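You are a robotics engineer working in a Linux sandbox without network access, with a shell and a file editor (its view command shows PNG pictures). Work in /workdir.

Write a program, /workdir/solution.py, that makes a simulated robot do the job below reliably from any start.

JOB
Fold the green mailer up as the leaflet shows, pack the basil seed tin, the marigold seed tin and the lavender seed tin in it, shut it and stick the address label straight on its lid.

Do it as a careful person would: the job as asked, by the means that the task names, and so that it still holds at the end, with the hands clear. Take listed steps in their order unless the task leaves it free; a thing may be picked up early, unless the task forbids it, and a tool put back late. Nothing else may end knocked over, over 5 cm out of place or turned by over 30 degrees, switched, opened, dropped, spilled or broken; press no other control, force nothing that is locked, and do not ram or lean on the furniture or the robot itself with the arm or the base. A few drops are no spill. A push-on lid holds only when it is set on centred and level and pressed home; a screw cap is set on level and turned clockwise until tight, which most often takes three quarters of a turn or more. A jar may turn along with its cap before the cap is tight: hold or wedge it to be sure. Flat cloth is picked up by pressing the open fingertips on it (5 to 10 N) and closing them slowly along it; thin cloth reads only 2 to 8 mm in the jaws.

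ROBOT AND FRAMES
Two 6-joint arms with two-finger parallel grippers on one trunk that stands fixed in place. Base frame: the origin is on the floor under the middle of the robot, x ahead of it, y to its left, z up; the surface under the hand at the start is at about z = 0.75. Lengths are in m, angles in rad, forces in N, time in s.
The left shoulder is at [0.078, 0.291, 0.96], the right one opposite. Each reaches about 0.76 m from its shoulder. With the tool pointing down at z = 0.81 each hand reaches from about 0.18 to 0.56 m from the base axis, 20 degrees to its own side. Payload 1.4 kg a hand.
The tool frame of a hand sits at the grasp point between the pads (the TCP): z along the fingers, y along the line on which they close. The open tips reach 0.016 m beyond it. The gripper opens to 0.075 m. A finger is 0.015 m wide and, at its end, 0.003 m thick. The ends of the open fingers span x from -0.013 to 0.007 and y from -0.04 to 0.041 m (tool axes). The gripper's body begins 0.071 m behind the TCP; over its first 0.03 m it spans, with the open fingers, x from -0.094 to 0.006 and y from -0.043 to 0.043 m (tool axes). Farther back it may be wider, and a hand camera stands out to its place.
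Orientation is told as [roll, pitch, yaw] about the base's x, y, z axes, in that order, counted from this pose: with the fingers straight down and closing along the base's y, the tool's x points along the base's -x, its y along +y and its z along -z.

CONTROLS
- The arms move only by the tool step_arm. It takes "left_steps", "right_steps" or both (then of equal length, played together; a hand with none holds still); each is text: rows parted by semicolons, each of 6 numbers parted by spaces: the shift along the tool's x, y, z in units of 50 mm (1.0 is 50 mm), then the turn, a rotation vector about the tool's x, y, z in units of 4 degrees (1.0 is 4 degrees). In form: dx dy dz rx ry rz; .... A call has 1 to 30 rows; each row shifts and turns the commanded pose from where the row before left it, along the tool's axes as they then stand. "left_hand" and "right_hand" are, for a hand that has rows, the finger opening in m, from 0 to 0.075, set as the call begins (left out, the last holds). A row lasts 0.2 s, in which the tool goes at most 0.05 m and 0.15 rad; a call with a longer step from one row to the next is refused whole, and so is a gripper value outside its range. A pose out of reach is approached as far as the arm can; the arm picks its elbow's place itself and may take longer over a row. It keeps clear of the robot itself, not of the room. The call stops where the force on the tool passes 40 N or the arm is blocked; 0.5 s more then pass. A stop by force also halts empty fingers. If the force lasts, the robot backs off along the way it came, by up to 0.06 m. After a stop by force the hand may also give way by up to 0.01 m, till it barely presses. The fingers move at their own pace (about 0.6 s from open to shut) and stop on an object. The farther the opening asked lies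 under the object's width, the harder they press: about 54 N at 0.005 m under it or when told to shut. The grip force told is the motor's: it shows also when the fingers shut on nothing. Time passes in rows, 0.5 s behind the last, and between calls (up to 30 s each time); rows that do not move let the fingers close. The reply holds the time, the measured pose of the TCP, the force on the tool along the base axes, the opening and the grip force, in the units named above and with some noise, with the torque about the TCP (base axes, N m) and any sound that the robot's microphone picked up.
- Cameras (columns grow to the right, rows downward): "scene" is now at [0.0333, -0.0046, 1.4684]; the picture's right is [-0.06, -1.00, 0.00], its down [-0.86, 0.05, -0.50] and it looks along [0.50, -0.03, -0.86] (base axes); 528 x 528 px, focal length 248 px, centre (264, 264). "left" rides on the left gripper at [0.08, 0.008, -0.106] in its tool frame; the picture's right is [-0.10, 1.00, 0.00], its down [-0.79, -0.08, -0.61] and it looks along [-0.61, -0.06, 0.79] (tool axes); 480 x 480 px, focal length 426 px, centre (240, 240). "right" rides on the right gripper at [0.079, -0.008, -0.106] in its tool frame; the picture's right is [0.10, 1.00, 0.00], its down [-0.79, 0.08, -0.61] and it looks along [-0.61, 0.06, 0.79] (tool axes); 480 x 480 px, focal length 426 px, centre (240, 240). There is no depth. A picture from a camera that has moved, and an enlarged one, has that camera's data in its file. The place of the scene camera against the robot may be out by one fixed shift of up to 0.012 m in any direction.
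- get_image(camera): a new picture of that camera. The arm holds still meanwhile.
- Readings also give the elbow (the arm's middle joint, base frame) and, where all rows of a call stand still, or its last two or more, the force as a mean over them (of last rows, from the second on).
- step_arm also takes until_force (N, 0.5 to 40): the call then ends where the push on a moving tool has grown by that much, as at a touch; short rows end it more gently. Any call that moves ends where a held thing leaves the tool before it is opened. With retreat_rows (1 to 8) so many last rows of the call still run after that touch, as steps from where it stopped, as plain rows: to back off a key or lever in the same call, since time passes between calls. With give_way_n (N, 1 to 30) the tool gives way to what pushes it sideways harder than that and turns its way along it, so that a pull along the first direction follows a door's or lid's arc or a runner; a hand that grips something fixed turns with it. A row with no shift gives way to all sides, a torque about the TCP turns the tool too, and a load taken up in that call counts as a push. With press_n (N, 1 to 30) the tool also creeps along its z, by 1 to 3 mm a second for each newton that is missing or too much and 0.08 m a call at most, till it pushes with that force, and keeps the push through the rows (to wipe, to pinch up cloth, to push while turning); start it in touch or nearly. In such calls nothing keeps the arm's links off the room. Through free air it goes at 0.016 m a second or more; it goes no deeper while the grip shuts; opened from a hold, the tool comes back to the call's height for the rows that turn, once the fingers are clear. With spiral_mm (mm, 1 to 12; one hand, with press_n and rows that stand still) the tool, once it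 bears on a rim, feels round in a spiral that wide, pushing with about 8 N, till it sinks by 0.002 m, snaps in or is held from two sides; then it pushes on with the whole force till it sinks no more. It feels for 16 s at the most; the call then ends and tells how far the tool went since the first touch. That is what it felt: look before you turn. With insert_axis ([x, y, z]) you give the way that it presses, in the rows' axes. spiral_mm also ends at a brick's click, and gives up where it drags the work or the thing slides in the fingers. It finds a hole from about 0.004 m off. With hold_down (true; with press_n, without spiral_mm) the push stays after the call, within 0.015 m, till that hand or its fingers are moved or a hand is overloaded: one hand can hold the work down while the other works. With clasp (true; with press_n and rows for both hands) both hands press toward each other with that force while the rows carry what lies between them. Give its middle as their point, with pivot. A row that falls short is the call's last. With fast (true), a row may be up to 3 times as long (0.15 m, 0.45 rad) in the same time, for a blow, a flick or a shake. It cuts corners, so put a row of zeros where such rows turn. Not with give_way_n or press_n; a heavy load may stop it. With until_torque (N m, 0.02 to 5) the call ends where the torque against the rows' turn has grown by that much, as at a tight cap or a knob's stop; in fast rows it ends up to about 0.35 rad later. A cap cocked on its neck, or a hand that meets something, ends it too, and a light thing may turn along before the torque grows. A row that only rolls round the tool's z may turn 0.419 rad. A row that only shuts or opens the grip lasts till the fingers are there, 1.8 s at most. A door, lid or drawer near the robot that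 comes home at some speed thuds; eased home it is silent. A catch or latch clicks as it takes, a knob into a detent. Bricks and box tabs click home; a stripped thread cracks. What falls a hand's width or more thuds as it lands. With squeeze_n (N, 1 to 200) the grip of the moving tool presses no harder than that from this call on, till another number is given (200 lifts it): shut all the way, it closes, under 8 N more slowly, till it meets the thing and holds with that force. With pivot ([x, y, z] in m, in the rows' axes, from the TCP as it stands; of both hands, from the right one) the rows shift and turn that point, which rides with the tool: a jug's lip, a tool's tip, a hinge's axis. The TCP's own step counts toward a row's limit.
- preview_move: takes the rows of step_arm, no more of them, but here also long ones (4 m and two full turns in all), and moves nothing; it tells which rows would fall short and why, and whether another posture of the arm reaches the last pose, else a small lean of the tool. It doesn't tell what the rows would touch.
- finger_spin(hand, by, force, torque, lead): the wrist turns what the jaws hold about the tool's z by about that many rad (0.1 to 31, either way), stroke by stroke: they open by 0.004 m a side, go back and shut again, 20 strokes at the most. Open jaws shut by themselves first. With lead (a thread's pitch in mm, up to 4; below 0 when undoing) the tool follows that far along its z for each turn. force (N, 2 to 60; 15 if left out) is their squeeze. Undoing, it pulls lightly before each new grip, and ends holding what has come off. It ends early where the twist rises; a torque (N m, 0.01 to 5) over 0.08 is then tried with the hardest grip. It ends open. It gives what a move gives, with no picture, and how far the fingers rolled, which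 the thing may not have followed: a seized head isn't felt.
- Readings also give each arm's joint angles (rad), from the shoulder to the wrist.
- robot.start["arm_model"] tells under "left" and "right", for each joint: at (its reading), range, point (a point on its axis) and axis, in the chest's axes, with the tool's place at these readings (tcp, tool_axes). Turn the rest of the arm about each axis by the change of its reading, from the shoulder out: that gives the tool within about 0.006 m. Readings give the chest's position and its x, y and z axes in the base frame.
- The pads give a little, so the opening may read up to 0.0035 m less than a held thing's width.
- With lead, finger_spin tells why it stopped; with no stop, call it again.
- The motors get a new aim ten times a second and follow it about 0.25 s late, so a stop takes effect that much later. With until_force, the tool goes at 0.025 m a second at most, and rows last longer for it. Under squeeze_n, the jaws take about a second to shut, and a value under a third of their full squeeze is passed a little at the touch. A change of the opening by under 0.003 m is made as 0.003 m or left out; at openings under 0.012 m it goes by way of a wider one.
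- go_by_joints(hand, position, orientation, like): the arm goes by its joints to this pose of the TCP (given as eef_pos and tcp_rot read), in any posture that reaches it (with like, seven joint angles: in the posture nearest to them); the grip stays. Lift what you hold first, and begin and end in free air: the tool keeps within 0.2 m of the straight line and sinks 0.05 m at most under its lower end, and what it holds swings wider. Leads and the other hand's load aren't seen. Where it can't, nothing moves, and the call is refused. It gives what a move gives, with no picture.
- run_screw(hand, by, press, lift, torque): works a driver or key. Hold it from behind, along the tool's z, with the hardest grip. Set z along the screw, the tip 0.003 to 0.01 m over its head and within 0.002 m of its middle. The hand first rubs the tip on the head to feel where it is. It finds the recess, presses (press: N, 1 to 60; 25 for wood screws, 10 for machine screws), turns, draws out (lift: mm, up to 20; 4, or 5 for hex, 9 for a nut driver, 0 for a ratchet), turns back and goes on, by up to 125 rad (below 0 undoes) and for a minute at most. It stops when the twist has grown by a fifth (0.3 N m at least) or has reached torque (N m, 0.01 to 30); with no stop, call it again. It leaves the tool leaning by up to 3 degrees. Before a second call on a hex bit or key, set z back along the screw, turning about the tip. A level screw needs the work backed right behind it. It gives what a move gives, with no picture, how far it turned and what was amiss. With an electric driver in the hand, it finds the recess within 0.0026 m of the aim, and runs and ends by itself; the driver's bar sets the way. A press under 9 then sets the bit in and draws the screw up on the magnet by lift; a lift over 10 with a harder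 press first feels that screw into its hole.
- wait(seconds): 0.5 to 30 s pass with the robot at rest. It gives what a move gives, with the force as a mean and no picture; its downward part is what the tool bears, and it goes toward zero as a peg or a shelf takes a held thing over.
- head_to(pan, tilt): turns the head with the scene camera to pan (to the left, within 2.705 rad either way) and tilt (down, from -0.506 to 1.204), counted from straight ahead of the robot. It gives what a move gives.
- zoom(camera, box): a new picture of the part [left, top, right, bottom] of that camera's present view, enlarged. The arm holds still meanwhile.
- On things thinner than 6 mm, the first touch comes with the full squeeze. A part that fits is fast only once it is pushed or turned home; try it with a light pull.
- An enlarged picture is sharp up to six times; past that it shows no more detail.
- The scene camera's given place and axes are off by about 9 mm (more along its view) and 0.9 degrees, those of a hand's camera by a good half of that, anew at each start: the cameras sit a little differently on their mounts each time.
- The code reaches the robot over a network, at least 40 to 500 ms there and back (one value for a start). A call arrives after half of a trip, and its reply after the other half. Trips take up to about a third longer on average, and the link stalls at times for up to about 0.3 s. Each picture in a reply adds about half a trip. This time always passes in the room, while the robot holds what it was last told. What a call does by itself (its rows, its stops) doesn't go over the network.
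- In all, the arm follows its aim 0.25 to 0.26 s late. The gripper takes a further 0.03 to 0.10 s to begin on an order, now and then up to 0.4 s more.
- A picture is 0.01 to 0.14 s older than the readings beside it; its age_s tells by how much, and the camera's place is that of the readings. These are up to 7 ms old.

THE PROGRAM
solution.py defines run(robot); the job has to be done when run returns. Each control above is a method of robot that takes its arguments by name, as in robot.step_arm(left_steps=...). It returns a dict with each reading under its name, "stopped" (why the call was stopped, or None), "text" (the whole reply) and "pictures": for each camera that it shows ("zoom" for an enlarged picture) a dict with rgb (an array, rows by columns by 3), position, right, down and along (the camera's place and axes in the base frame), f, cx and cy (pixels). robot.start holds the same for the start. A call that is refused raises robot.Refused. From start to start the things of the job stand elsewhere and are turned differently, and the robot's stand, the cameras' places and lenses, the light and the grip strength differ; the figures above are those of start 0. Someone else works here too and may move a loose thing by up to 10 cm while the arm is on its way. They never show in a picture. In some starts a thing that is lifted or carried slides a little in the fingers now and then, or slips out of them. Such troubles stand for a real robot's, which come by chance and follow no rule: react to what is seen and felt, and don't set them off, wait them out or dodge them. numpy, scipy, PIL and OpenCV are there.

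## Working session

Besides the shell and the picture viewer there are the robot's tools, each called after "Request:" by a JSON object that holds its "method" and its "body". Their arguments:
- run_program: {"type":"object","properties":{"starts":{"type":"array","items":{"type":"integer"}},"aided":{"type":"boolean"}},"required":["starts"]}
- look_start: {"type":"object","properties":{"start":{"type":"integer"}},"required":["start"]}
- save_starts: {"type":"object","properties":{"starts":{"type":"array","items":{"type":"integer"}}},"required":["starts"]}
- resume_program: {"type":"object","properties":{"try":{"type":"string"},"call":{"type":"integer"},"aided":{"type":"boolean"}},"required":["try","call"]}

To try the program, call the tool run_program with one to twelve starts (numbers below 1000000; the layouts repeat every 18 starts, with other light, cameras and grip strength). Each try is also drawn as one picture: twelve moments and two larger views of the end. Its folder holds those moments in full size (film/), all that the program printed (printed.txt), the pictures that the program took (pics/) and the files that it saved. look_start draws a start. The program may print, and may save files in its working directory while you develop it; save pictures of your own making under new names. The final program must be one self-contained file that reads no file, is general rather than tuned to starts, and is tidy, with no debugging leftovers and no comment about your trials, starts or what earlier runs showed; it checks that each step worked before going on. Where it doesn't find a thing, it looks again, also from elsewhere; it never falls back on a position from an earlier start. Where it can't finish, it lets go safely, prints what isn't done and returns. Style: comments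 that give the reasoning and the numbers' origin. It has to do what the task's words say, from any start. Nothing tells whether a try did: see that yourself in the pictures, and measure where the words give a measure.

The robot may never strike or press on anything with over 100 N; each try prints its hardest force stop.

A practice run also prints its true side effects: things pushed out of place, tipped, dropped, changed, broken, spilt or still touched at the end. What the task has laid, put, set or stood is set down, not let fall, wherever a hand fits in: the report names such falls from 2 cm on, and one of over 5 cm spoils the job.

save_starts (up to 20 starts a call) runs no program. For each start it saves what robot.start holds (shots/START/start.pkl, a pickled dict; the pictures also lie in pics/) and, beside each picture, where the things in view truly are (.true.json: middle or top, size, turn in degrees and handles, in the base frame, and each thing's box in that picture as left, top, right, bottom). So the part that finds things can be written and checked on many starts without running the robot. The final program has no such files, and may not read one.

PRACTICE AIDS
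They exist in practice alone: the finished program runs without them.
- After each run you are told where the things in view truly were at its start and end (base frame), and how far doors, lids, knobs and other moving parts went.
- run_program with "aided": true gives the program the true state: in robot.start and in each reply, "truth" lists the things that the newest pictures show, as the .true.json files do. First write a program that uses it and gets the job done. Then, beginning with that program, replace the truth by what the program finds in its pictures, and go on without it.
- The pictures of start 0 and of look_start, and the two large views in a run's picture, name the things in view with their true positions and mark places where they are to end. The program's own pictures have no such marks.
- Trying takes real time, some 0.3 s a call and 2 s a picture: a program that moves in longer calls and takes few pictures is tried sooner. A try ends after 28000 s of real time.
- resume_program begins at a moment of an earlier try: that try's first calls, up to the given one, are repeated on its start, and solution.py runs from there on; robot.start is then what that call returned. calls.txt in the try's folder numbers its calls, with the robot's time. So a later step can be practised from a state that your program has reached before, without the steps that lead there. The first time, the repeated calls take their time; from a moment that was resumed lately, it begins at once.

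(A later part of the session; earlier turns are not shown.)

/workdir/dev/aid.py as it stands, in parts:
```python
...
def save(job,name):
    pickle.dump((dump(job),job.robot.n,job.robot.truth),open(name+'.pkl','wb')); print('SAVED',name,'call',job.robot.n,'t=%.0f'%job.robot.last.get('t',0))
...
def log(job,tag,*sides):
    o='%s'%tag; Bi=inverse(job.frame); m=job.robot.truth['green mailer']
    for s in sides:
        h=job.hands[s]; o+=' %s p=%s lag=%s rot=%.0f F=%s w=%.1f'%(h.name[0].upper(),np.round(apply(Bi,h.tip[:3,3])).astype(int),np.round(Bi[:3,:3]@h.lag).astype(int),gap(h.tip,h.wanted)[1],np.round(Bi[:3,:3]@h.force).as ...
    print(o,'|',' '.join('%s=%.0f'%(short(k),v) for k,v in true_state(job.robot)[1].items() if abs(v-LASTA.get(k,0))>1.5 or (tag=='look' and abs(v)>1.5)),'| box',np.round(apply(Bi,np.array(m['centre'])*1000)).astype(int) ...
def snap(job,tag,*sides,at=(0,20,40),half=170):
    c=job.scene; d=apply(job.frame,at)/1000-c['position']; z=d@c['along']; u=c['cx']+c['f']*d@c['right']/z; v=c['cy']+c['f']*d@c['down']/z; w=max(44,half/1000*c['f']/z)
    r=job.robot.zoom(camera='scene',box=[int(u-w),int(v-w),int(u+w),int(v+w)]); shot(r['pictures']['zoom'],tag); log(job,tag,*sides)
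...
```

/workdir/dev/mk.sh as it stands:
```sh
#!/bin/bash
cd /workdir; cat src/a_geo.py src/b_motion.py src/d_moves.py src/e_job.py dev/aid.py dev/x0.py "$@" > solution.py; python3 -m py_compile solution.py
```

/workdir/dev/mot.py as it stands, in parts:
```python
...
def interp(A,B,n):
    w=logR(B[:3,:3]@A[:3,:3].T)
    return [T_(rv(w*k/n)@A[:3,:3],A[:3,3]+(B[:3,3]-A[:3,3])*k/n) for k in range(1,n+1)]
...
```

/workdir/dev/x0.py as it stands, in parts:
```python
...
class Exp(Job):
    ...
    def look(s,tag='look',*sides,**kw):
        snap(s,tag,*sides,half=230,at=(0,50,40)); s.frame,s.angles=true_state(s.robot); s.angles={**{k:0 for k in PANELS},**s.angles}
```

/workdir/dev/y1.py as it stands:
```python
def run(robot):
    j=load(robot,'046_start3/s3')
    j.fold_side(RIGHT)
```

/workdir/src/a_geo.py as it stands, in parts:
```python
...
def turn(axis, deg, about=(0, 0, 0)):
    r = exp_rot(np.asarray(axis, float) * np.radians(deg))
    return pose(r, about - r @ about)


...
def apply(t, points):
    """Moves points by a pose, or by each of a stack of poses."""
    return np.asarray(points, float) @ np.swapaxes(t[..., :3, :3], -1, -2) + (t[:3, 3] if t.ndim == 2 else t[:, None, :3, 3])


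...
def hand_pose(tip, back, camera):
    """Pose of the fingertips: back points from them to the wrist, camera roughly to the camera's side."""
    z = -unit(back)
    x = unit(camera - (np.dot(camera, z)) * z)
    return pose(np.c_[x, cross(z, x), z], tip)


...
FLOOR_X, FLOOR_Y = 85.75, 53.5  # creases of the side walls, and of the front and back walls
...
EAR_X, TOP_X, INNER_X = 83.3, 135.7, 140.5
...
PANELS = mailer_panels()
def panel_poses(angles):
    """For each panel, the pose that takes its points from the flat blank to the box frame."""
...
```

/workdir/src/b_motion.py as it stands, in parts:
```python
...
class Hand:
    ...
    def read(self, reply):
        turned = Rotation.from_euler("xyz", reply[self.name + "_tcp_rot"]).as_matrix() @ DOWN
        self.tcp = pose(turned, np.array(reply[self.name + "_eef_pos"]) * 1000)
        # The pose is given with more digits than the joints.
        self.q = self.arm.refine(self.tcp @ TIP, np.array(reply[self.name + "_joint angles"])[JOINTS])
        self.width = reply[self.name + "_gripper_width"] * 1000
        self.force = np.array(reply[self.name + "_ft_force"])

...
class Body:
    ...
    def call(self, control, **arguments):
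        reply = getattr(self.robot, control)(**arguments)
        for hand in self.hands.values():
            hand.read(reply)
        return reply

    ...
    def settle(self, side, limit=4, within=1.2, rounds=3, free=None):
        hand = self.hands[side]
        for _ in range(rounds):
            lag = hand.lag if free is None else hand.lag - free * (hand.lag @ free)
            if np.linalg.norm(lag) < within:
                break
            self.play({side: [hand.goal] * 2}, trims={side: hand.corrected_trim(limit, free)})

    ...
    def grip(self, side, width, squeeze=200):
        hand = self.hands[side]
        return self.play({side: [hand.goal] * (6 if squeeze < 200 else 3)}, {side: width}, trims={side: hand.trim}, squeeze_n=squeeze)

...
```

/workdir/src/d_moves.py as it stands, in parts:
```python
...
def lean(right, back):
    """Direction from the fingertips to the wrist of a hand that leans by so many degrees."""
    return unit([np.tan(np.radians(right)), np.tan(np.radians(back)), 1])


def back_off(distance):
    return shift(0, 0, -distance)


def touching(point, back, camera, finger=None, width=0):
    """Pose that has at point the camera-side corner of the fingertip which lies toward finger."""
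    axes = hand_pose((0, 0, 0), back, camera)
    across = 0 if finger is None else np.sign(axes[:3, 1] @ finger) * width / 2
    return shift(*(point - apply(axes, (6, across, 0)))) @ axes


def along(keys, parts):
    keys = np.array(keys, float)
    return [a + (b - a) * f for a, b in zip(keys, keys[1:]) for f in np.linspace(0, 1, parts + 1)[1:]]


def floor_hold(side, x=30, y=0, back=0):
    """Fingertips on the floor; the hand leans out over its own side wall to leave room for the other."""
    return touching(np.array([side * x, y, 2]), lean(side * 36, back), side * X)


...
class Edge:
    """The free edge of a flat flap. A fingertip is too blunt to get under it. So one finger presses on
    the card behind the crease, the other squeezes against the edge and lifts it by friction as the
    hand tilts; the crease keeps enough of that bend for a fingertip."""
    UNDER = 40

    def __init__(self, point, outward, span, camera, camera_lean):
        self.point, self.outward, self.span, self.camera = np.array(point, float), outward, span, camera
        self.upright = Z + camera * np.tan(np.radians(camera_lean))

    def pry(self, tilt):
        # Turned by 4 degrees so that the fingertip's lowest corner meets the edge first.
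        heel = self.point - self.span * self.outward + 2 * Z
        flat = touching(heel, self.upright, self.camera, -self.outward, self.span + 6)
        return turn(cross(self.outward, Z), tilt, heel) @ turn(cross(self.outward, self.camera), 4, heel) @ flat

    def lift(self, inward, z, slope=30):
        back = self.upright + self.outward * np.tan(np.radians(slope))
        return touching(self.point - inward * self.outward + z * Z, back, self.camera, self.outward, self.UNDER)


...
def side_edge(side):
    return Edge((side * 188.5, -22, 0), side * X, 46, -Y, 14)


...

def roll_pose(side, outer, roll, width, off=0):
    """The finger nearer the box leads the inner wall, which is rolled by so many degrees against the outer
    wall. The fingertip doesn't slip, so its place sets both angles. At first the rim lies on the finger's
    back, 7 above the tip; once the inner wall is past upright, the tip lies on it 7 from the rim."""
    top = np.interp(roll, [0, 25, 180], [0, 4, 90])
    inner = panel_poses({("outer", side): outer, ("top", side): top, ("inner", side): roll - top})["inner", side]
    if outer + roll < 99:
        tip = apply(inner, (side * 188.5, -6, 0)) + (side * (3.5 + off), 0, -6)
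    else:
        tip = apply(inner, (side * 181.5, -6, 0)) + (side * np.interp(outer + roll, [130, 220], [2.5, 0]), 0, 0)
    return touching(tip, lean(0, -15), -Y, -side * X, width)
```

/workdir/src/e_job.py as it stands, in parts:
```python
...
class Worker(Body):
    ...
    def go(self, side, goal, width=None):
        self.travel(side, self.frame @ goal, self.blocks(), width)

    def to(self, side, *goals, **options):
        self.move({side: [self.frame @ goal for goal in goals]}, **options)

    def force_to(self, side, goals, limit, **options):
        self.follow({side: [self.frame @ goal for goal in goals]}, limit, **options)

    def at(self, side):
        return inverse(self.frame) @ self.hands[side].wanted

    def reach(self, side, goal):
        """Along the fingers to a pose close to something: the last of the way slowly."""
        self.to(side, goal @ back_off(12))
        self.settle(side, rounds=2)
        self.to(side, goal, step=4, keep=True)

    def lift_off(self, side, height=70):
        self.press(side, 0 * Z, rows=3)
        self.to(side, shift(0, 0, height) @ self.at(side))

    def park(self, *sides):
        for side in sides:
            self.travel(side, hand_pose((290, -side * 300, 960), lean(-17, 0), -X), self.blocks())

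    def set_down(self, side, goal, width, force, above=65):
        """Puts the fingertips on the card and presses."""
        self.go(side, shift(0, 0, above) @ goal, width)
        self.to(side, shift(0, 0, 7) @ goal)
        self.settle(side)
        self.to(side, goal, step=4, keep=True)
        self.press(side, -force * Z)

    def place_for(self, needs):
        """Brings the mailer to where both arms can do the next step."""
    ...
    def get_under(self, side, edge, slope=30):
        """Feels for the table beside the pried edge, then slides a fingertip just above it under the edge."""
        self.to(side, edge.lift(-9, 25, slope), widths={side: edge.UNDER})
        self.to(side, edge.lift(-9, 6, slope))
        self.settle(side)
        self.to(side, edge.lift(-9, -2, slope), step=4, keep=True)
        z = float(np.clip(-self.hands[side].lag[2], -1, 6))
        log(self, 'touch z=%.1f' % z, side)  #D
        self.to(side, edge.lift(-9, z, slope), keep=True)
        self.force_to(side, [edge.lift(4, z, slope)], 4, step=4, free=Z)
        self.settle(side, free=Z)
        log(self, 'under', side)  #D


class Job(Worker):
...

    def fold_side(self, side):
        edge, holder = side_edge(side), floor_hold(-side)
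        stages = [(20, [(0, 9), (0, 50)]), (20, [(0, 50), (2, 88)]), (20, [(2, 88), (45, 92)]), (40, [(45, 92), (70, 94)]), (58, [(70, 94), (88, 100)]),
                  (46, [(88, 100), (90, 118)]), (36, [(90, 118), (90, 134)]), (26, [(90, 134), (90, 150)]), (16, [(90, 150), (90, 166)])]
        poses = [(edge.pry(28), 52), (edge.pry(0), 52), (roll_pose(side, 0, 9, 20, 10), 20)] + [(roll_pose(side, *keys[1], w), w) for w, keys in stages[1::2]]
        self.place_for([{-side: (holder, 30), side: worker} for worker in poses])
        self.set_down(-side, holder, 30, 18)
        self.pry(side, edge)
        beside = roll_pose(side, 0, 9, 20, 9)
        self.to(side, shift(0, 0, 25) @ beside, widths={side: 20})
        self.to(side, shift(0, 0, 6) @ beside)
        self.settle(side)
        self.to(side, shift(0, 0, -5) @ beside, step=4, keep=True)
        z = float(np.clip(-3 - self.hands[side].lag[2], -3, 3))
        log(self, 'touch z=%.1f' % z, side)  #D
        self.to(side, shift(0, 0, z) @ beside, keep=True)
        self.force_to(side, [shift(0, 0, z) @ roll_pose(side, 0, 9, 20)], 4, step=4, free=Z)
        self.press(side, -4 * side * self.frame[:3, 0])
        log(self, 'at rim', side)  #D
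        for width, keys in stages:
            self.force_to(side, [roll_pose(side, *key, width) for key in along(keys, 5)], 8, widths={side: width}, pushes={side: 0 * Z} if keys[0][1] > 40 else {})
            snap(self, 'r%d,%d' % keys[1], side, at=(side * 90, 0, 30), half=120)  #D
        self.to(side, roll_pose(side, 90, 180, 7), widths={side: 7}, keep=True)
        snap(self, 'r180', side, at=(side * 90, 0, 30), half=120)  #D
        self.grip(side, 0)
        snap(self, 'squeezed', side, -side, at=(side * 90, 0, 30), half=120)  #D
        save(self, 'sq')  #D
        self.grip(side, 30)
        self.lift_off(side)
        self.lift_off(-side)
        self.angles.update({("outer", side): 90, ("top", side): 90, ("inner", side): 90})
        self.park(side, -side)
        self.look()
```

View /workdir/runs/048_start3/m0.png

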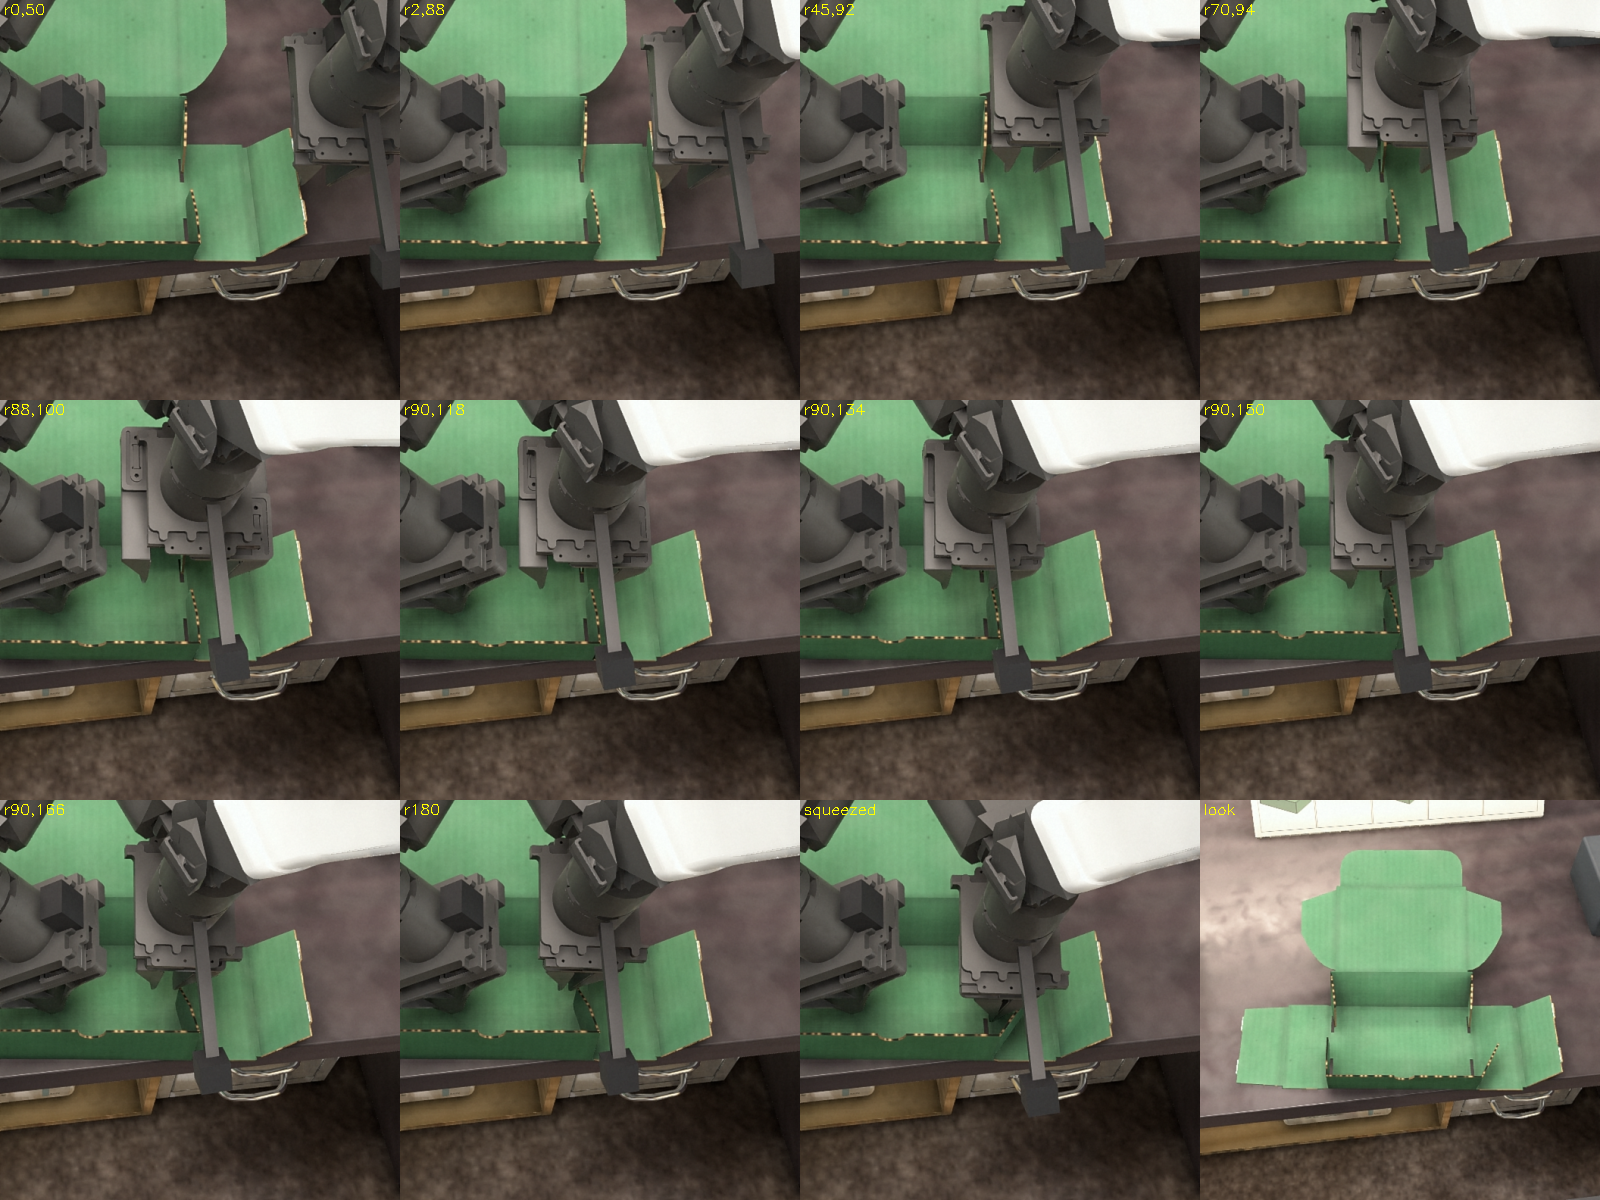

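```bash
cd /workdir && cat runs/047_start3/printed.txt | cut -c1-220 | tail -30; python3 - <<'E'
import re
s=open('src/d_moves.py').read()
i=s.index('def roll_pose')
s=s[:i]+'''def on_inner_wall(side, outer, roll, depth):
    """A point on the inner wall's outside, depth from its rim; roll is its angle against the outer wall."""
    top = np.interp(roll, [0, 110, 180], [0, 20, 90])
    inner = panel_poses({("outer", side): outer, ("top", side): top, ("inner", side): roll - top})["inner", side]
    return apply(inner, (side * (188.5 - depth), -12, 0))


def roll_push(side, outer, roll, depth):
    return touching(on_inner_wall(side, outer, roll, depth), lean(side * 30, -14), -Y, side * X, Edge.UNDER)


def straddle(side, outer, roll):
    """Pose and opening with one fingertip on the inner wall and the other backing the outer wall."""
    slope, width = (np.interp(roll, [90, 120, 150, 180], values) for values in ([25, 16, 7, 0], [42, 36, 24, 7]))
    return touching(on_inner_wall(side, outer, roll, 16), lean(side * slope, -14), -Y, -side * X, width), width
'''
open('src/d_moves.py','w').write(s)
s=open('src/e_job.py').read()
i=s.index('    def fold_side')
s=s[:i]+'''    def fold_side(self, side):
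        edge, holder = side_edge(side), floor_hold(-side)
        keys = [(3, 12, 5), (20, 12, 8), (50, 12, 18), (92, 20, 18), (94, 60, 18), (92, 100, 18), (90, 125, 18)]
        poses = [(edge.pry(28), 52), (edge.pry(0), 52), (edge.lift(-9, 0), 40), straddle(side, 90, 180)] + [(roll_push(side, *key), 40) for key in keys[2::2]]
        self.place_for([{-side: (holder, 30), side: worker} for worker in poses])
        self.set_down(-side, holder, 30, 18)
        self.pry(side, edge)
        self.get_under(side, edge)
        save(self, 'under')  #D
        self.roll_up(side)

    def roll_up(self, side):
        keys = [(3, 12, 5), (20, 12, 8), (50, 12, 18), (92, 20, 18), (94, 60, 18), (92, 100, 18), (90, 125, 18)]
        for pair in zip(keys, keys[1:]):
            self.force_to(side, [roll_push(side, *key) for key in along(pair, 4)], 6, rows=3)
            snap(self, 'r%d,%d' % pair[1][:2], side, at=(side * 90, 0, 30), half=120)  #D
        self.call("wait", seconds=10)
        self.to(side, *[roll_push(side, *key) for key in along([keys[-1], (85, 85, 18), (55, 60, 18)], 3)])
        self.to(side, self.at(side) @ back_off(25))
        snap(self, 'released', side, at=(side * 90, 0, 30), half=120)  #D
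        save(self, 'rolled')  #D
        self.lock_side(side)

    def lock_side(self, side):
        first, width = straddle(side, 55, 60)
        self.to(side, first @ back_off(25), widths={side: width})
        self.to(side, first)
        self.force_to(side, [straddle(side, *key)[0] for key in along([(55, 60), (88, 82), (90, 90)], 3)], 6, rows=3)
        snap(self, 's90', side, at=(side * 90, 0, 30), half=120)  #D
        for roll in (105, 120, 135, 150, 165, 180):
            tip, width = straddle(side, 90, roll)
            self.force_to(side, [tip], 8, step=4, rows=3, widths={side: width})
            (snap if roll % 30 == 0 else log)(self, 's%d' % roll, side)  #D
        self.grip(side, 0)
        snap(self, 'squeezed', side, -side, at=(side * 90, 0, 30), half=120)  #D
        save(self, 'sq')  #D
        self.grip(side, 30)
        self.lift_off(side)
        self.lift_off(-side)
        self.angles.update({("outer", side): 90, ("top", side): 90, ("inner", side): 90})
        self.park(side, -side)
        self.look()
'''
open('src/e_job.py','w').write(s)
E
dev/mk.sh dev/y1.py
```

```text
place [380. -92.  -7.] 1.00 [381 -92  -6] 1.00
squeezed -0.3 R p=[171 -26  -3] lag=[-3  8  6] rot=2 F=[ 1  2 28] w=51.1 | Rfe=92 Rbe=96 Lfe=88 Lbe=98 front=82 back=63 lid=-42 tuck=5 | box [0 2 1] yaw -7 tilt 0
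pried R p=[162 -20  12] lag=[3 2 4] rot=2 F=[ 1  0 29] w=50.8 | Ri=25 Rfe=92 Rt=4 Rbe=96 Lfe=88 Lbe=98 front=82 back=63 lid=-42 tuck=5 | box [0 2 1] yaw -7 tilt 0
pry rest R p=[168 -23  38] lag=[-3  5  3] rot=2 F=[ 0  0 -1] w=57.6 | Ri=9 Rfe=92 Rbe=96 Lfe=88 Lbe=98 front=82 back=63 lid=-42 tuck=5 | box [0 2 1] yaw -7 tilt 0
touch z=1.5 R p=[180 -19  11] lag=[ 1  3 -2] rot=1 F=[ 2 -1  4] w=39.6 | Ri=9 Rfe=92 Rbe=96 Lfe=88 Lbe=98 front=82 back=63 lid=-42 tuck=5 | box [0 2 1] yaw -7 tilt 0
under R p=[172 -16  10] lag=[-4  0  2] rot=1 F=[ 2 -1  3] w=39.6 | Ri=10 Rfe=92 Rbe=96 Lfe=88 Lbe=98 front=82 back=63 lid=-42 tuck=5 | box [0 2 1] yaw -7 tilt 0
lift25 R p=[139 -19  66] lag=[0 3 1] rot=1 F=[ 0 -1 -2] w=39.6 L p=[-28  -8   1] lag=[3 7 4] rot=2 F=[-1 -2 23] w=29.9 | Ri=18 Rfe=92 Rt=8 Ro=30 Rbe=96 Lfe=88 Lbe=98 front=82 back=63 lid=-42 tuck=5 | box [0 2 1] yaw -7 t
lift50 R p=[ 92 -15  91] lag=[ 0 -1 -1] rot=0 F=[ 1 -1 -1] w=39.6 L p=[-28  -8   1] lag=[3 7 4] rot=2 F=[ 0 -1 23] w=29.9 | Ri=17 Rfe=92 Rt=7 Ro=67 Rbe=96 Lfe=88 Lbe=98 front=82 back=63 lid=-42 tuck=5 | box [0 2 1] yaw -
lift75 R p=[ 46 -18  81] lag=[0 2 0] rot=1 F=[ 1 -2  2] w=39.6 L p=[-28  -8   1] lag=[3 7 4] rot=2 F=[ 1 -1 24] w=29.9 | Ri=22 Rfe=132 Rt=12 Ro=100 Rbe=113 Lfe=88 Lbe=98 front=77 back=64 lid=-42 tuck=5 | box [0 2 1] yaw 
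rest R p=[174 -18  99] lag=[-2  2  2] rot=1 F=[ 0  1 -2] w=39.6 L p=[-28  -8   1] lag=[3 7 4] rot=2 F=[ 0 -1 23] w=29.9 | Ri=11 Rfe=92 Ro=49 Rbe=96 Lfe=88 Lbe=98 front=77 back=64 lid=-42 tuck=5 | box [0 2 1] yaw -7 tilt 
SAVED sr call 355 t=654
```

Request:
{"method": "resume_program", "body": {"try": "046_start3", "call": 309, "aided": true}}

```text
start 3: the program ran to its end; ended at 711 s after 82 calls; force stops 0; side effects: none; picture: runs/049_start3/film.png
truly, at the start (base frame, m): green mailer middle [0.461, -0.066, 0.751], turned -93.0 degrees; basil seed tin middle [0.474, 0.274, 0.782], turned -87.0 degrees; green mailer inside top [0.465, -0.066, 0.752], turned -93.0 degrees; marigold seed tin middle [0.478, 0.198, 0.782], turned -87.0 degrees; lavender seed tin middle [0.55, 0.278, 0.782], turned -87.0 degrees; address label middle [0.524, -0.42, 0.825], turned -90.0 degrees; label feeder middle [0.56, -0.42, 0.787], turned -90.0 degrees; green mailer right inner wall middle [0.453, -0.231, 0.751], turned to 0.0 degrees (shut 90.0, open 0.0); green mailer right front ear middle [0.379, -0.168, 0.751], turned to -0.0 degrees (shut 90.0, open 0.0); green mailer right wall top middle [0.454, -0.204, 0.751], turned to 0.0 degrees (shut 90.0, open 0.0); seed tin tray middle [0.514, 0.238, 0.765], turned -87.0 degrees; green mailer right outer wall middle [0.455, -0.177, 0.751], turned to -0.0 degrees (shut 90.0, open 0.0); tomato seed tin middle [0.554, 0.202, 0.782], turned -87.0 degrees; green mailer right back ear middle [0.532, -0.176, 0.751], turned to 0.0 degrees (shut 90.0, open 0.0)
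truly, at the end (base frame, m): green mailer middle [0.382, -0.092, 0.751], turned -97.0 degrees; basil seed tin middle [0.474, 0.274, 0.782], turned -87.0 degrees; green mailer inside top [0.386, -0.092, 0.752], turned -97.0 degrees; marigold seed tin middle [0.478, 0.198, 0.782], turned -87.0 degrees; lavender seed tin middle [0.55, 0.278, 0.782], turned -87.0 degrees; address label middle [0.524, -0.42, 0.825], turned -90.0 degrees; green mailer right inner wall middle [0.371, -0.181, 0.817], turned to 62.5 degrees (shut 90.0, open 0.0); green mailer right wall top middle [0.369, -0.199, 0.799], turned to 11.4 degrees (shut 90.0, open 0.0); green mailer right front ear middle [0.333, -0.169, 0.781], turned to 91.6 degrees (shut 90.0, open 0.0); green mailer right outer wall middle [0.371, -0.188, 0.774], turned to 64.4 degrees (shut 90.0, open 0.0); green mailer right back ear middle [0.414, -0.181, 0.782], turned to 87.7 degrees (shut 90.0, open 0.0); green mailer right lid wing middle [0.494, -0.202, 0.818], turned to 0.8 degrees (shut 90.0, open 0.0); green mailer front wall middle [0.321, -0.084, 0.774], turned to 71.3 degrees (shut 90.0, open 0.0); seed tin tray middle [0.514, 0.238, 0.765], turned -87.0 degrees; green mailer back wall middle [0.446, -0.1, 0.774], turned to 65.7 degrees (shut 90.0, open 0.0); green mailer lid middle [0.504, -0.107, 0.817], turned to -42.4 degrees (shut 90.0, open 0.0)
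truly, parts that move: green mailer right inner wall turns from 90 (shut) to 0 (open) degrees: 0 at the start, 0 to 111.4 on the way, 62.5 at the end; green mailer right front ear turns from 90 (shut) to 0 (open) degrees: -0 at the start, -0 to 144.3 on the way, 91.6 at the end; green mailer right wall top turns from 90 (shut) to 0 (open) degrees: 0 at the start, -0.7 to 27.4 on the way, 11.4 at the end; green mailer right outer wall turns from 90 (shut) to 0 (open) degrees: -0 at the start, -0.1 to 110.5 on the way, 64.4 at the end; green mailer right back ear turns from 90 (shut) to 0 (open) degrees: 0 at the start, 0 to 132.9 on the way, 87.7 at the end; green mailer right lid wing turns from 90 (shut) to 0 (open) degrees: 0.8 at the start, 0.8 to 0.8 on the way, 0.8 at the end; green mailer front wall turns from 90 (shut) to 0 (open) degrees: 81.8 at the start, 69.2 to 81.8 on the way, 71.3 at the end; green mailer back wall turns from 90 (shut) to 0 (open) degrees: 63 at the start, 63 to 66.2 on the way, 65.7 at the end
8 front=82 back=63 lid=-42 tuck=5 | box [0 2 1] yaw -7 tilt 0
pried R p=[163 -22  12] lag=[2 4 3] rot=2 F=[ 0 -1 30] w=47.9 | Ri=29 | box [0 2 1] yaw -7 tilt 0
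pry rest R p=[169 -21  40] lag=[-4  3  1] rot=1 F=[-1  0  0] w=58.0 | Ri=10 | box [0 2 1] yaw -7 tilt 0
touch z=1.6 R p=[179 -19  11] lag=[ 2  3 -2] rot=0 F=[ 2 -1  6] w=39.6 |  | box [0 2 1] yaw -7 tilt 0
under R p=[169 -16  11] lag=[-1  0  1] rot=0 F=[2 0 2] w=40.0 | Ri=13 Rt=2 | box [0 2 1] yaw -7 tilt 0
SAVED under call 340 t=638
r20,12 R p=[151  -6  53] lag=[ 4  0 -2] rot=1 F=[ 1  1 -2] w=40.0 | Ri=20 Rt=8 Ro=18 | box [0 2 1] yaw -7 tilt 0
r50,12 R p=[120  -7  80] lag=[0 0 0] rot=0 F=[1 1 0] w=40.0 | Ri=24 Rt=10 Ro=42 | box [0 2 1] yaw -7 tilt 0
r92,20 R p=[57 -7 92] lag=[0 1 3] rot=1 F=[ 0 -2  1] w=40.0 | Ri=19 Rfe=95 Rt=7 Ro=91 | box [0 2 1] yaw -7 tilt 0
r94,60 R p=[37 -6 82] lag=[ 1  0 -1] rot=0 F=[0 0 2] w=39.6 | Ri=28 Rfe=135 Rt=14 Ro=102 Rbe=117 front=76 | box [0 2 1] yaw -7 tilt 0
r92,100 R p=[32 -1 67] lag=[ 4 -6 -6] rot=2 F=[0 0 4] w=39.6 | Ri=33 Rfe=142 Rt=27 Ro=110 Rbe=131 front=72 | box [0 2 1] yaw -7 tilt 0
r90,125 R p=[35 -1 59] lag=[ 7 -5 -9] rot=2 F=[ 0 -1  9] w=39.2 | Ri=63 Rfe=140 Rt=22 | box [0 2 1] yaw -7 tilt 0
released R p=[101 -14 105] lag=[0 2 1] rot=1 F=[ 0  0 -1] w=40.0 | Ri=37 Rfe=92 Rt=11 Ro=64 Rbe=96 | box [0 2 1] yaw -7 tilt 0
SAVED rolled call 365 t=672
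s90 R p=[70 -4 50] lag=[ 2 -2 -1] rot=1 F=[1 1 1] w=42.8 | Ri=53 Rfe=122 Rt=19 Ro=100 Rbe=113 | box [0 2 1] yaw -7 tilt 0
s105 R p=[68 -4 45] lag=[ 4 -2 -2] rot=2 F=[ 1 -2  2] w=38.9 | Ri=63 Rfe=124 Rt=23 Rbe=115 | box [0 2 1] yaw -7 tilt 0
s120 R p=[69 -4 42] lag=[ 4 -2 -6] rot=1 F=[ 2 -2  6] w=36.0 | Ri=73 Rfe=122 | box [0 2 1] yaw -7 tilt 0
s135 R p=[67 -4 43] lag=[  7  -2 -12] rot=3 F=[ 4 -4 14] w=30.6 | Ri=76 back=65 | box [0 2 1] yaw -7 tilt 0
s150 R p=[67 -4 43] lag=[ 10  -3 -17] rot=2 F=[ 5 -6 24] w=28.1 | Ri=86 Rfe=120 Rt=15 Rbe=113 | box [0 2 1] yaw -7 tilt 0
s165 R p=[68 -4 43] lag=[ 12  -3 -20] rot=4 F=[ 6 -5 28] w=26.6 | Ri=95 Rfe=117 Rt=8 | box [0 2 1] yaw -7 tilt 0
s180 R p=[69 -4 41] lag=[ 14  -2 -21] rot=4 F=[ 5 -6 27] w=25.9 | Rfe=115 Rbe=111 | box [0 2 1] yaw -7 tilt 0
squeezed R p=[77 -4 42] lag=[  7  -2 -22] rot=1 F=[ 3 -6 28] w=22.3 L p=[-28  -7   1] lag=[2 7 4] rot=1 F=[ 1  0 22] w=29.9 | Ri=111 Rfe=91 Rt=6 Ro=91 Rbe=91 front=69 | box [0 2 1] yaw -7 tilt 0
SAVED sq call 383 t=696
look | Ri=62 Rfe=92 Rt=11 Ro=64 Rbe=88 Lfe=88 Lbe=98 front=71 back=66 lid=-42 tuck=5 | box [0 2 1] yaw -7 tilt 0
```

View /workdir/runs/049_start3/m0.png

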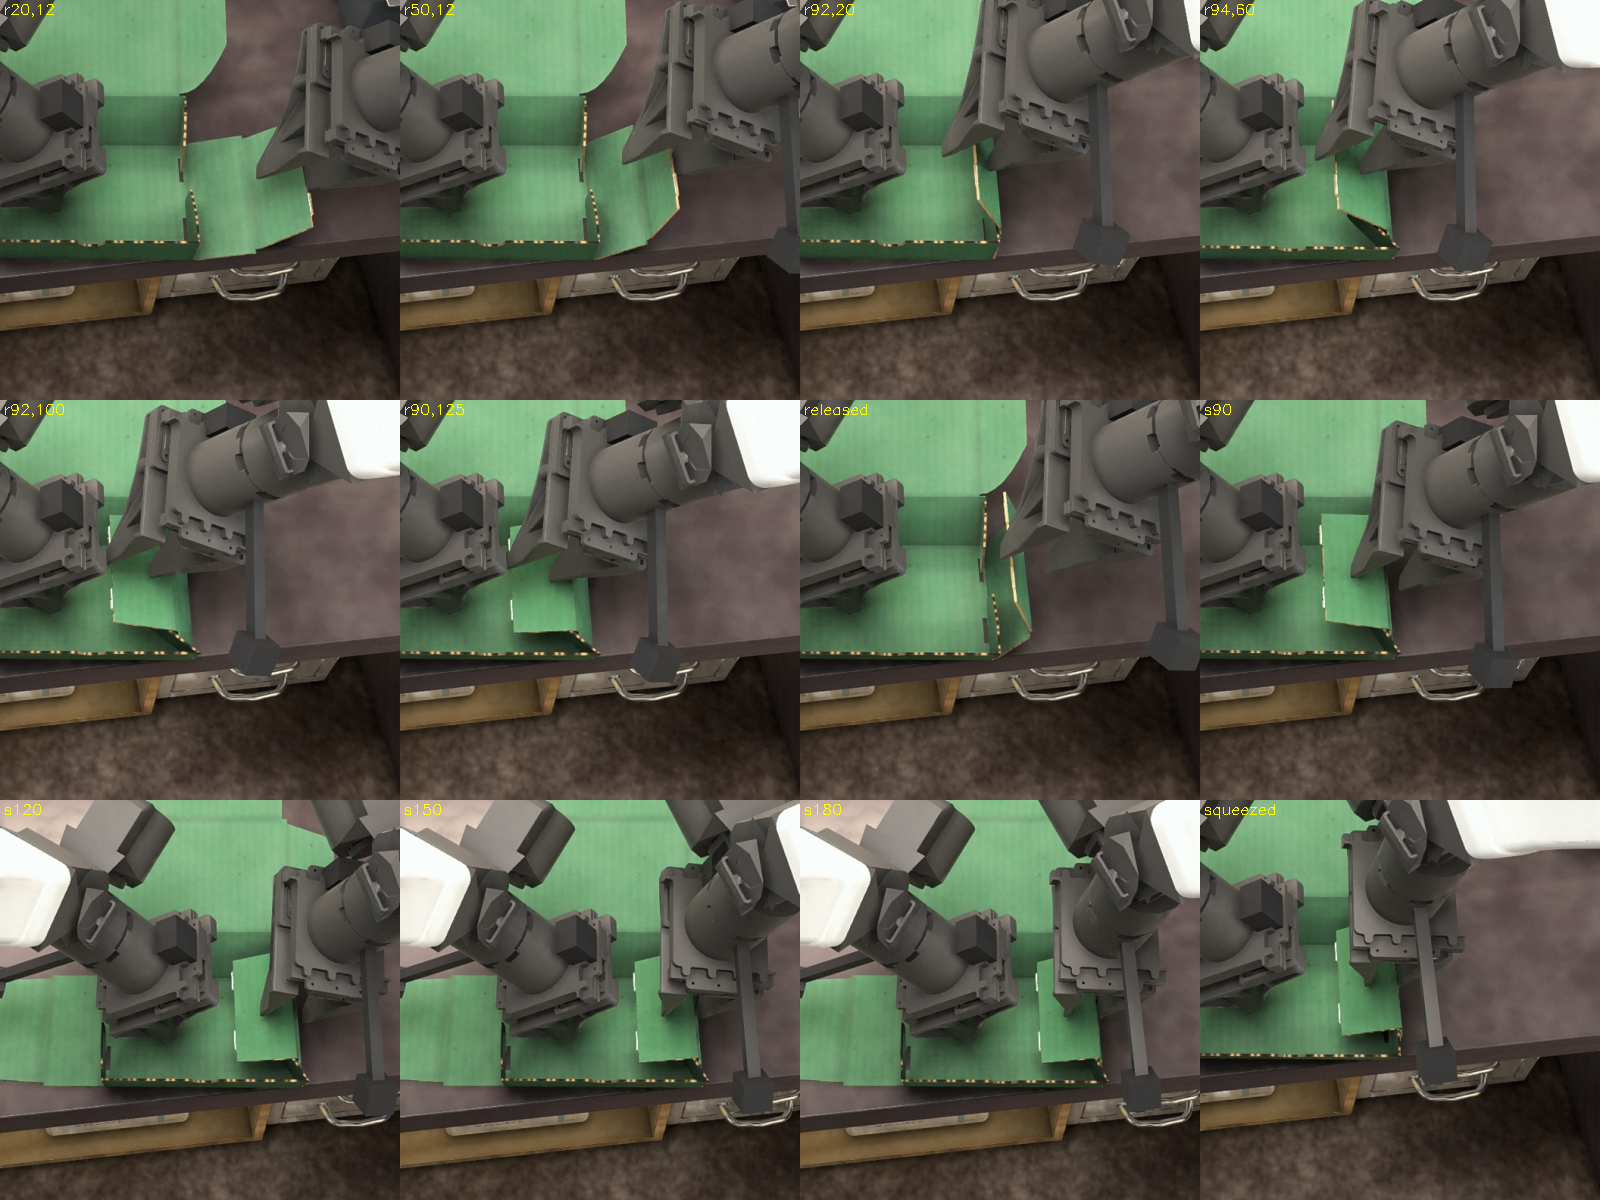

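```bash
cd /workdir && python3 - <<'E'
s=open('src/d_moves.py').read()
s=s.replace('''    hand tilts; the crease keeps enough of that bend for a fingertip."""
    UNDER = 40

    def __init__(self, point, outward, span, camera, camera_lean):
        self.point, self.outward, self.span, self.camera = np.array(point, float), outward, span, camera
''','''    hand tilts; the crease keeps enough of that bend for a fingertip."""

    def __init__(self, point, outward, span, camera, camera_lean, opening=40):
        self.point, self.outward, self.span, self.camera = np.array(point, float), outward, span, camera
        self.opening = opening
''').replace("self.outward, self.UNDER)","self.outward, self.opening)").replace("side * X, 46, -Y, 14)","side * X, 46, -Y, 14, 74)").replace("side * X, Edge.UNDER)","side * X, 74)")
s=s.replace('''def on_inner_wall''','''def ear_grasp(side, wall, wall_angle):
    """Pinch from above on an ear that is folded in."""
    _, crease, axis, _ = PANELS[wall]
    end = np.sign(crease[1])
    return turn(axis, wall_angle - 90, crease) @ hand_pose((side * EAR_X, end * (FLOOR_Y - 27), 28), lean(0, -12 - 8 * end), -Y)


def on_inner_wall''')
open('src/d_moves.py','w').write(s)
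s=open('src/e_job.py').read()
s=s.replace("edge.UNDER","edge.opening")
i=s.index('    def fold_side')
s=s[:i]+'''    def stand_wall(self, side, wall):
        now = self.angles[wall]
        self.go(side, ear_grasp(side, wall, now) @ back_off(45), 36)
        self.reach(side, ear_grasp(side, wall, now))
        self.grip(side, 0)
        self.force_to(side, [ear_grasp(side, wall, a) for a in np.linspace(now, 94, 5)], 6)
        self.settle(side, 6)
        log(self, 'stood', side)  #D
        self.grip(side, 30)
        self.to(side, self.at(side) @ back_off(45))
        self.angles[wall] = 88
        log(self, 'left', side)  #D

    def fold_side(self, side):
        edge, holder = side_edge(side), floor_hold(-side)
        keys = [(2, 14, 5), (4, 45, 7), (4, 75, 18), (2, 110, 18), (0, 158, 18)]
        poses = [(edge.pry(28), 52), (edge.pry(0), 52), (edge.lift(-9, 0), 74), straddle(side, 90, 180)] + [(roll_push(side, *key), 74) for key in keys[2::2]]
        self.place_for([{-side: (holder, 30), side: worker} for worker in poses])
        self.set_down(-side, holder, 30, 18)
        self.pry(side, edge)
        self.get_under(side, edge)
        for pair in zip(keys, keys[1:]):
            self.force_to(side, [roll_push(side, *key) for key in along(pair, 4)], 6, rows=3)
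            snap(self, 'r%d,%d' % pair[1][:2], side, at=(side * 90, 0, 30), half=120)  #D
        self.call("wait", seconds=10)
        self.to(side, *[roll_push(side, *key) for key in along([keys[-1], (0, 75, 18)], 5)])
        self.to(side, self.at(side) @ back_off(45))
        self.angles["inner", side] = 90
        snap(self, 'released', side, at=(side * 90, 0, 30), half=120)  #D
        for wall in ("front", "back"):
            self.stand_wall(side, wall)
        save(self, 'rolled')  #D
        self.lock_side(side)

    def lock_side(self, side):
        first, width = straddle(side, 0, 70)
        self.go(side, first @ back_off(45), width)
        self.reach(side, first)
        for pair in ([(0, 70), (3, 100)], [(3, 100), (45, 97)], [(45, 97), (70, 95)], [(70, 95), (88, 92)]):
            self.force_to(side, [straddle(side, *key)[0] for key in along(pair, 4)], 6, rows=3)
            snap(self, 's%d,%d' % pair[1], side, at=(side * 90, 0, 30), half=120)  #D
        for roll in (105, 120, 135, 150, 165, 180):
            tip, width = straddle(side, 90, roll)
            self.force_to(side, [tip], 8, step=4, rows=3, widths={side: width})
            (snap if roll % 60 == 0 else log)(self, 's%d' % roll, side)  #D
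        self.grip(side, 0)
        log(self, 'squeezed', side, -side)  #D
        save(self, 'sq')  #D
        self.grip(side, 30)
        self.lift_off(side)
        self.lift_off(-side)
        self.angles.update({("outer", side): 90, ("top", side): 90, ("inner", side): 90})
        self.park(side, -side)
        self.look()
'''
open('src/e_job.py','w').write(s)
E
dev/mk.sh dev/y1.py
```

```text
(no output)
```

Request:
{"method": "resume_program", "body": {"try": "046_start3", "call": 309, "aided": true}}

```text
start 3: the program crashed; ended at 762 s after 113 calls; force stops 0; side effects: sp mailer is still touched; sp mailer right side is still touched; sp mailer right inner is still touched; picture: runs/050_start3/film.png
truly, at the start (base frame, m): green mailer middle [0.461, -0.066, 0.751], turned -93.0 degrees; basil seed tin middle [0.474, 0.274, 0.782], turned -87.0 degrees; green mailer inside top [0.465, -0.066, 0.752], turned -93.0 degrees; marigold seed tin middle [0.478, 0.198, 0.782], turned -87.0 degrees; lavender seed tin middle [0.55, 0.278, 0.782], turned -87.0 degrees; address label middle [0.524, -0.42, 0.825], turned -90.0 degrees; label feeder middle [0.56, -0.42, 0.787], turned -90.0 degrees; green mailer right inner wall middle [0.453, -0.231, 0.751], turned to 0.0 degrees (shut 90.0, open 0.0); green mailer right front ear middle [0.379, -0.168, 0.751], turned to -0.0 degrees (shut 90.0, open 0.0); green mailer right wall top middle [0.454, -0.204, 0.751], turned to 0.0 degrees (shut 90.0, open 0.0); seed tin tray middle [0.514, 0.238, 0.765], turned -87.0 degrees; green mailer right outer wall middle [0.455, -0.177, 0.751], turned to -0.0 degrees (shut 90.0, open 0.0); tomato seed tin middle [0.554, 0.202, 0.782],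 turned -87.0 degrees; green mailer right back ear middle [0.532, -0.176, 0.751], turned to 0.0 degrees (shut 90.0, open 0.0)
truly, at the end (base frame, m): green mailer middle [0.381, -0.092, 0.751], turned -97.0 degrees; basil seed tin middle [0.474, 0.274, 0.782], turned -87.0 degrees; green mailer inside top [0.385, -0.093, 0.752], turned -97.0 degrees; marigold seed tin middle [0.478, 0.198, 0.782], turned -87.0 degrees; green mailer right wall top middle [0.37, -0.178, 0.803], turned to 0.9 degrees (shut 90.0, open 0.0); green mailer right outer wall middle [0.37, -0.178, 0.776], turned to 89.4 degrees (shut 90.0, open 0.0); green mailer right front ear middle [0.34, -0.171, 0.775], turned to 91.5 degrees (shut 90.0, open 0.0); green mailer right inner wall middle [0.371, -0.172, 0.83], turned to 13.9 degrees (shut 90.0, open 0.0); green mailer right back ear middle [0.404, -0.179, 0.777], turned to 91.0 degrees (shut 90.0, open 0.0); green mailer left front ear middle [0.36, -0.005, 0.775], turned to 88.5 degrees (shut 90.0, open 0.0); green mailer back wall middle [0.437, -0.099, 0.776], turned to 83.3 degrees (shut 90.0, open 0.0); green mailer front wall middle [0.327, -0.086, 0.776], turned to 88.6 degrees (shut 90.0, open 0.0); green mailer left outer wall middle [0.394, 0.018, 0.751], turned to 0.0 degrees (shut 90.0, open 0.0); green mailer left wall top middle [0.397, 0.045, 0.751], turned to 0.0 degrees (shut 90.0, open 0.0); green mailer right lid wing middle [0.469, -0.2, 0.837], turned to 0.8 degrees (shut 90.0, open 0.0); green mailer lid middle [0.479, -0.104, 0.835], turned to -42.3 degrees (shut 90.0, open 0.0)
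truly, parts that move: green mailer right inner wall turns from 90 (shut) to 0 (open) degrees: 0 at the start, -0.1 to 27.9 on the way, 13.9 at the end; green mailer right front ear turns from 90 (shut) to 0 (open) degrees: -0 at the start, -0 to 91.5 on the way, 91.5 at the end; green mailer right wall top turns from 90 (shut) to 0 (open) degrees: 0 at the start, -1 to 12.4 on the way, 0.9 at the end; green mailer right outer wall turns from 90 (shut) to 0 (open) degrees: -0 at the start, -0.1 to 90.5 on the way, 89.4 at the end; green mailer right back ear turns from 90 (shut) to 0 (open) degrees: 0 at the start, 0 to 96.4 on the way, 91 at the end; green mailer right lid wing turns from 90 (shut) to 0 (open) degrees: 0.8 at the start, 0.8 to 0.8 on the way, 0.8 at the end; green mailer front wall turns from 90 (shut) to 0 (open) degrees: 81.8 at the start, 81.8 to 92 on the way, 88.6 at the end; green mailer back wall turns from 90 (shut) to 0 (open) degrees: 63 at the start, 63 to 92 on the way, 83.3 at the end
 back=83 | box [0 1 1] yaw -7 tilt 0
SAVED rolled call 398 t=733
s3,100 R p=[151  -6  31] lag=[2 0 0] rot=1 F=[ 1  0 -2] w=42.1 | Ro=22 | box [0 1 1] yaw -7 tilt 0
s45,97 R p=[118  -7  54] lag=[0 1 1] rot=0 F=[ 0  0 -3] w=42.1 | Ri=16 Ro=41 | box [0 1 1] yaw -7 tilt 0
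s70,95 R p=[93 -8 54] lag=[-1  2  1] rot=1 F=[ 2 -1  0] w=42.1 | Ri=13 Ro=63 | box [0 1 1] yaw -7 tilt 0
s88,92 R p=[74 -7 50] lag=[ 0  1 -1] rot=0 F=[ 2 -1  2] w=42.1 | Ro=85 | box [0 1 1] yaw -7 tilt 0
s105 R p=[70 -6 43] lag=[ 1  0 -1] rot=0 F=[ 2 -2  0] w=39.2 | Ro=90 | box [0 1 1] yaw -7 tilt 0
s120 R p=[72 -5 36] lag=[ 1 -1  0] rot=1 F=[ 2 -2  0] w=36.4 | Ro=88 | box [0 1 1] yaw -7 tilt 0
s135 R p=[74 -5 31] lag=[ 0 -2  0] rot=1 F=[ 2 -1  0] w=30.6 | Ri=10 Rt=-1 | box [0 1 1] yaw -7 tilt 0
s150 R p=[76 -5 29] lag=[ 1 -2 -3] rot=0 F=[ 2 -1  4] w=23.8 | Ri=12 Ro=90 | box [0 1 1] yaw -7 tilt 0
   SAYS 422 stopped in row 3 (right hand): the held thing left the tool; the commanded pose is now the measured one
Traceback (most recent call last):
  File "solution.py", line 1121, in run
    j.fold_side(RIGHT)
    ~~~~~~~~~~~^^^^^^^
  File "solution.py", line 1013, in fold_side
    self.lock_side(side)
    ~~~~~~~~~~~~~~^^^^^^
  File "solution.py", line 1024, in lock_side
    self.force_to(side, [tip], 8, step=4, rows=3, widths={side: width})
    ~~~~~~~~~~~~~^^^^^^^^^^^^^^^^^^^^^^^^^^^^^^^^^^^^^^^^^^^^^^^^^^^^^^
  File "solution.py", line 786, in force_to
    self.follow({side: [self.frame @ goal for goal in goals]}, limit, **options)
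    ~~~~~~~~~~~^^^^^^^^^^^^^^^^^^^^^^^^^^^^^^^^^^^^^^^^^^^^^^^^^^^^^^^^^^^^^^^^^
  File "solution.py", line 600, in follow
    self.play({side: run[first:first + rows] for side, run in goals.items()}, {} if first else widths, pushes,
    ~~~~~~~~~^^^^^^^^^^^^^^^^^^^^^^^^^^^^^^^^^^^^^^^^^^^^^^^^^^^^^^^^^^^^^^^^^^^^^^^^^^^^^^^^^^^^^^^^^^^^^^^^^
  File "solution.py", line 577, in play
    raise Trouble(f"a move was stopped: {reply['stopped']}")
<run_path>.Trouble: a move was stopped: stopped in row 3 (right hand): the held thing left the tool; the commanded pose is now the measured one
```

```bash
cd /workdir; cut -c1-200 runs/050_start3/printed.txt | head -24
```

```text
place [380. -92.  -7.] 1.00 [381 -92  -6] 1.00
squeezed 1.0 R p=[173 -28  -2] lag=[-5 10  6] rot=2 F=[-1  1 25] w=46.8 | Rfe=92 Rbe=96 Lfe=88 Lbe=98 front=82 back=63 lid=-42 tuck=5 | box [0 0 1] yaw -7 tilt 0
pried R p=[144 -19   1] lag=[21  1 14] rot=6 F=[-2  0 23] w=0.0 |  | box [0 0 1] yaw -7 tilt 0
pry rest R p=[170 -21  39] lag=[-5  3  1] rot=2 F=[ 1 -1  0] w=58.3 |  | box [0 0 1] yaw -7 tilt 0
squeezed 0.6 R p=[174 -27  -4] lag=[-5  8  6] rot=2 F=[-1  1 28] w=50.4 |  | box [0 0 1] yaw -7 tilt 0
pried R p=[164 -20  11] lag=[2 2 3] rot=1 F=[ 2  0 30] w=49.0 | Ri=28 | box [0 0 1] yaw -7 tilt 0
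pry rest R p=[173 -22  39] lag=[-7  4  1] rot=2 F=[1 0 0] w=58.0 | Ri=10 | box [0 0 1] yaw -7 tilt 0
touch z=2.2 R p=[166 -17  20] lag=[ 0  1 -2] rot=0 F=[-1  0  2] w=73.8 |  | box [0 0 1] yaw -7 tilt 0
under R p=[153 -16  20] lag=[0 0 2] rot=0 F=[ 2 -2  2] w=74.2 | Ri=14 Rt=2 | box [0 0 1] yaw -7 tilt 0
r4,45 R p=[136  -6  56] lag=[ 1  0 -1] rot=0 F=[ 1  0 -2] w=74.2 | Ri=23 Rt=10 Ro=14 | box [0 0 1] yaw -7 tilt 0
r4,75 R p=[116  -7  55] lag=[0 1 0] rot=0 F=[2 0 1] w=74.2 | Ri=26 Rt=12 Ro=22 | box [0 0 1] yaw -7 tilt 0
r2,110 R p=[99 -8 52] lag=[-1  2  1] rot=1 F=[ 2 -1  1] w=74.2 | Ri=16 Rt=5 Ro=38 | box [0 0 1] yaw -7 tilt 0
r0,158 R p=[77 -5 38] lag=[ 1 -1 -1] rot=0 F=[1 0 3] w=74.2 | Ri=13 Rt=2 Ro=51 | box [0 0 1] yaw -7 tilt 0
released R p=[143 -18  89] lag=[-3  2  0] rot=1 F=[-1 -1 -1] w=73.8 | Ro=25 | box [0 0 1] yaw -7 tilt 0
stood R p=[ 84 -27  26] lag=[-1  2  0] rot=1 F=[ 3 -2 -3] w=1.1 | Rfe=90 front=92 | box [0 1 1] yaw -7 tilt 0
left R p=[ 86 -29  66] lag=[-2  4  5] rot=1 F=[-1  1 -1] w=30.2 | front=89 | box [0 1 1] yaw -7 tilt 0
stood R p=[84 26 28] lag=[-1 -1 -2] rot=0 F=[ 2 -1  9] w=1.1 | Rbe=91 back=92 | box [0 1 1] yaw -7 tilt 0
left R p=[85  7 67] lag=[-2 -1  0] rot=0 F=[0 1 0] w=30.2 | back=83 | box [0 1 1] yaw -7 tilt 0
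SAVED rolled call 398 t=733
s3,100 R p=[151  -6  31] lag=[2 0 0] rot=1 F=[ 1  0 -2] w=42.1 | Ro=22 | box [0 1 1] yaw -7 tilt 0
s45,97 R p=[118  -7  54] lag=[0 1 1] rot=0 F=[ 0  0 -3] w=42.1 | Ri=16 Ro=41 | box [0 1 1] yaw -7 tilt 0
s70,95 R p=[93 -8 54] lag=[-1  2  1] rot=1 F=[ 2 -1  0] w=42.1 | Ri=13 Ro=63 | box [0 1 1] yaw -7 tilt 0
s88,92 R p=[74 -7 50] lag=[ 0  1 -1] rot=0 F=[ 2 -1  2] w=42.1 | Ro=85 | box [0 1 1] yaw -7 tilt 0
s105 R p=[70 -6 43] lag=[ 1  0 -1] rot=0 F=[ 2 -2  0] w=39.2 | Ro=90 | box [0 1 1] yaw -7 tilt 0
```

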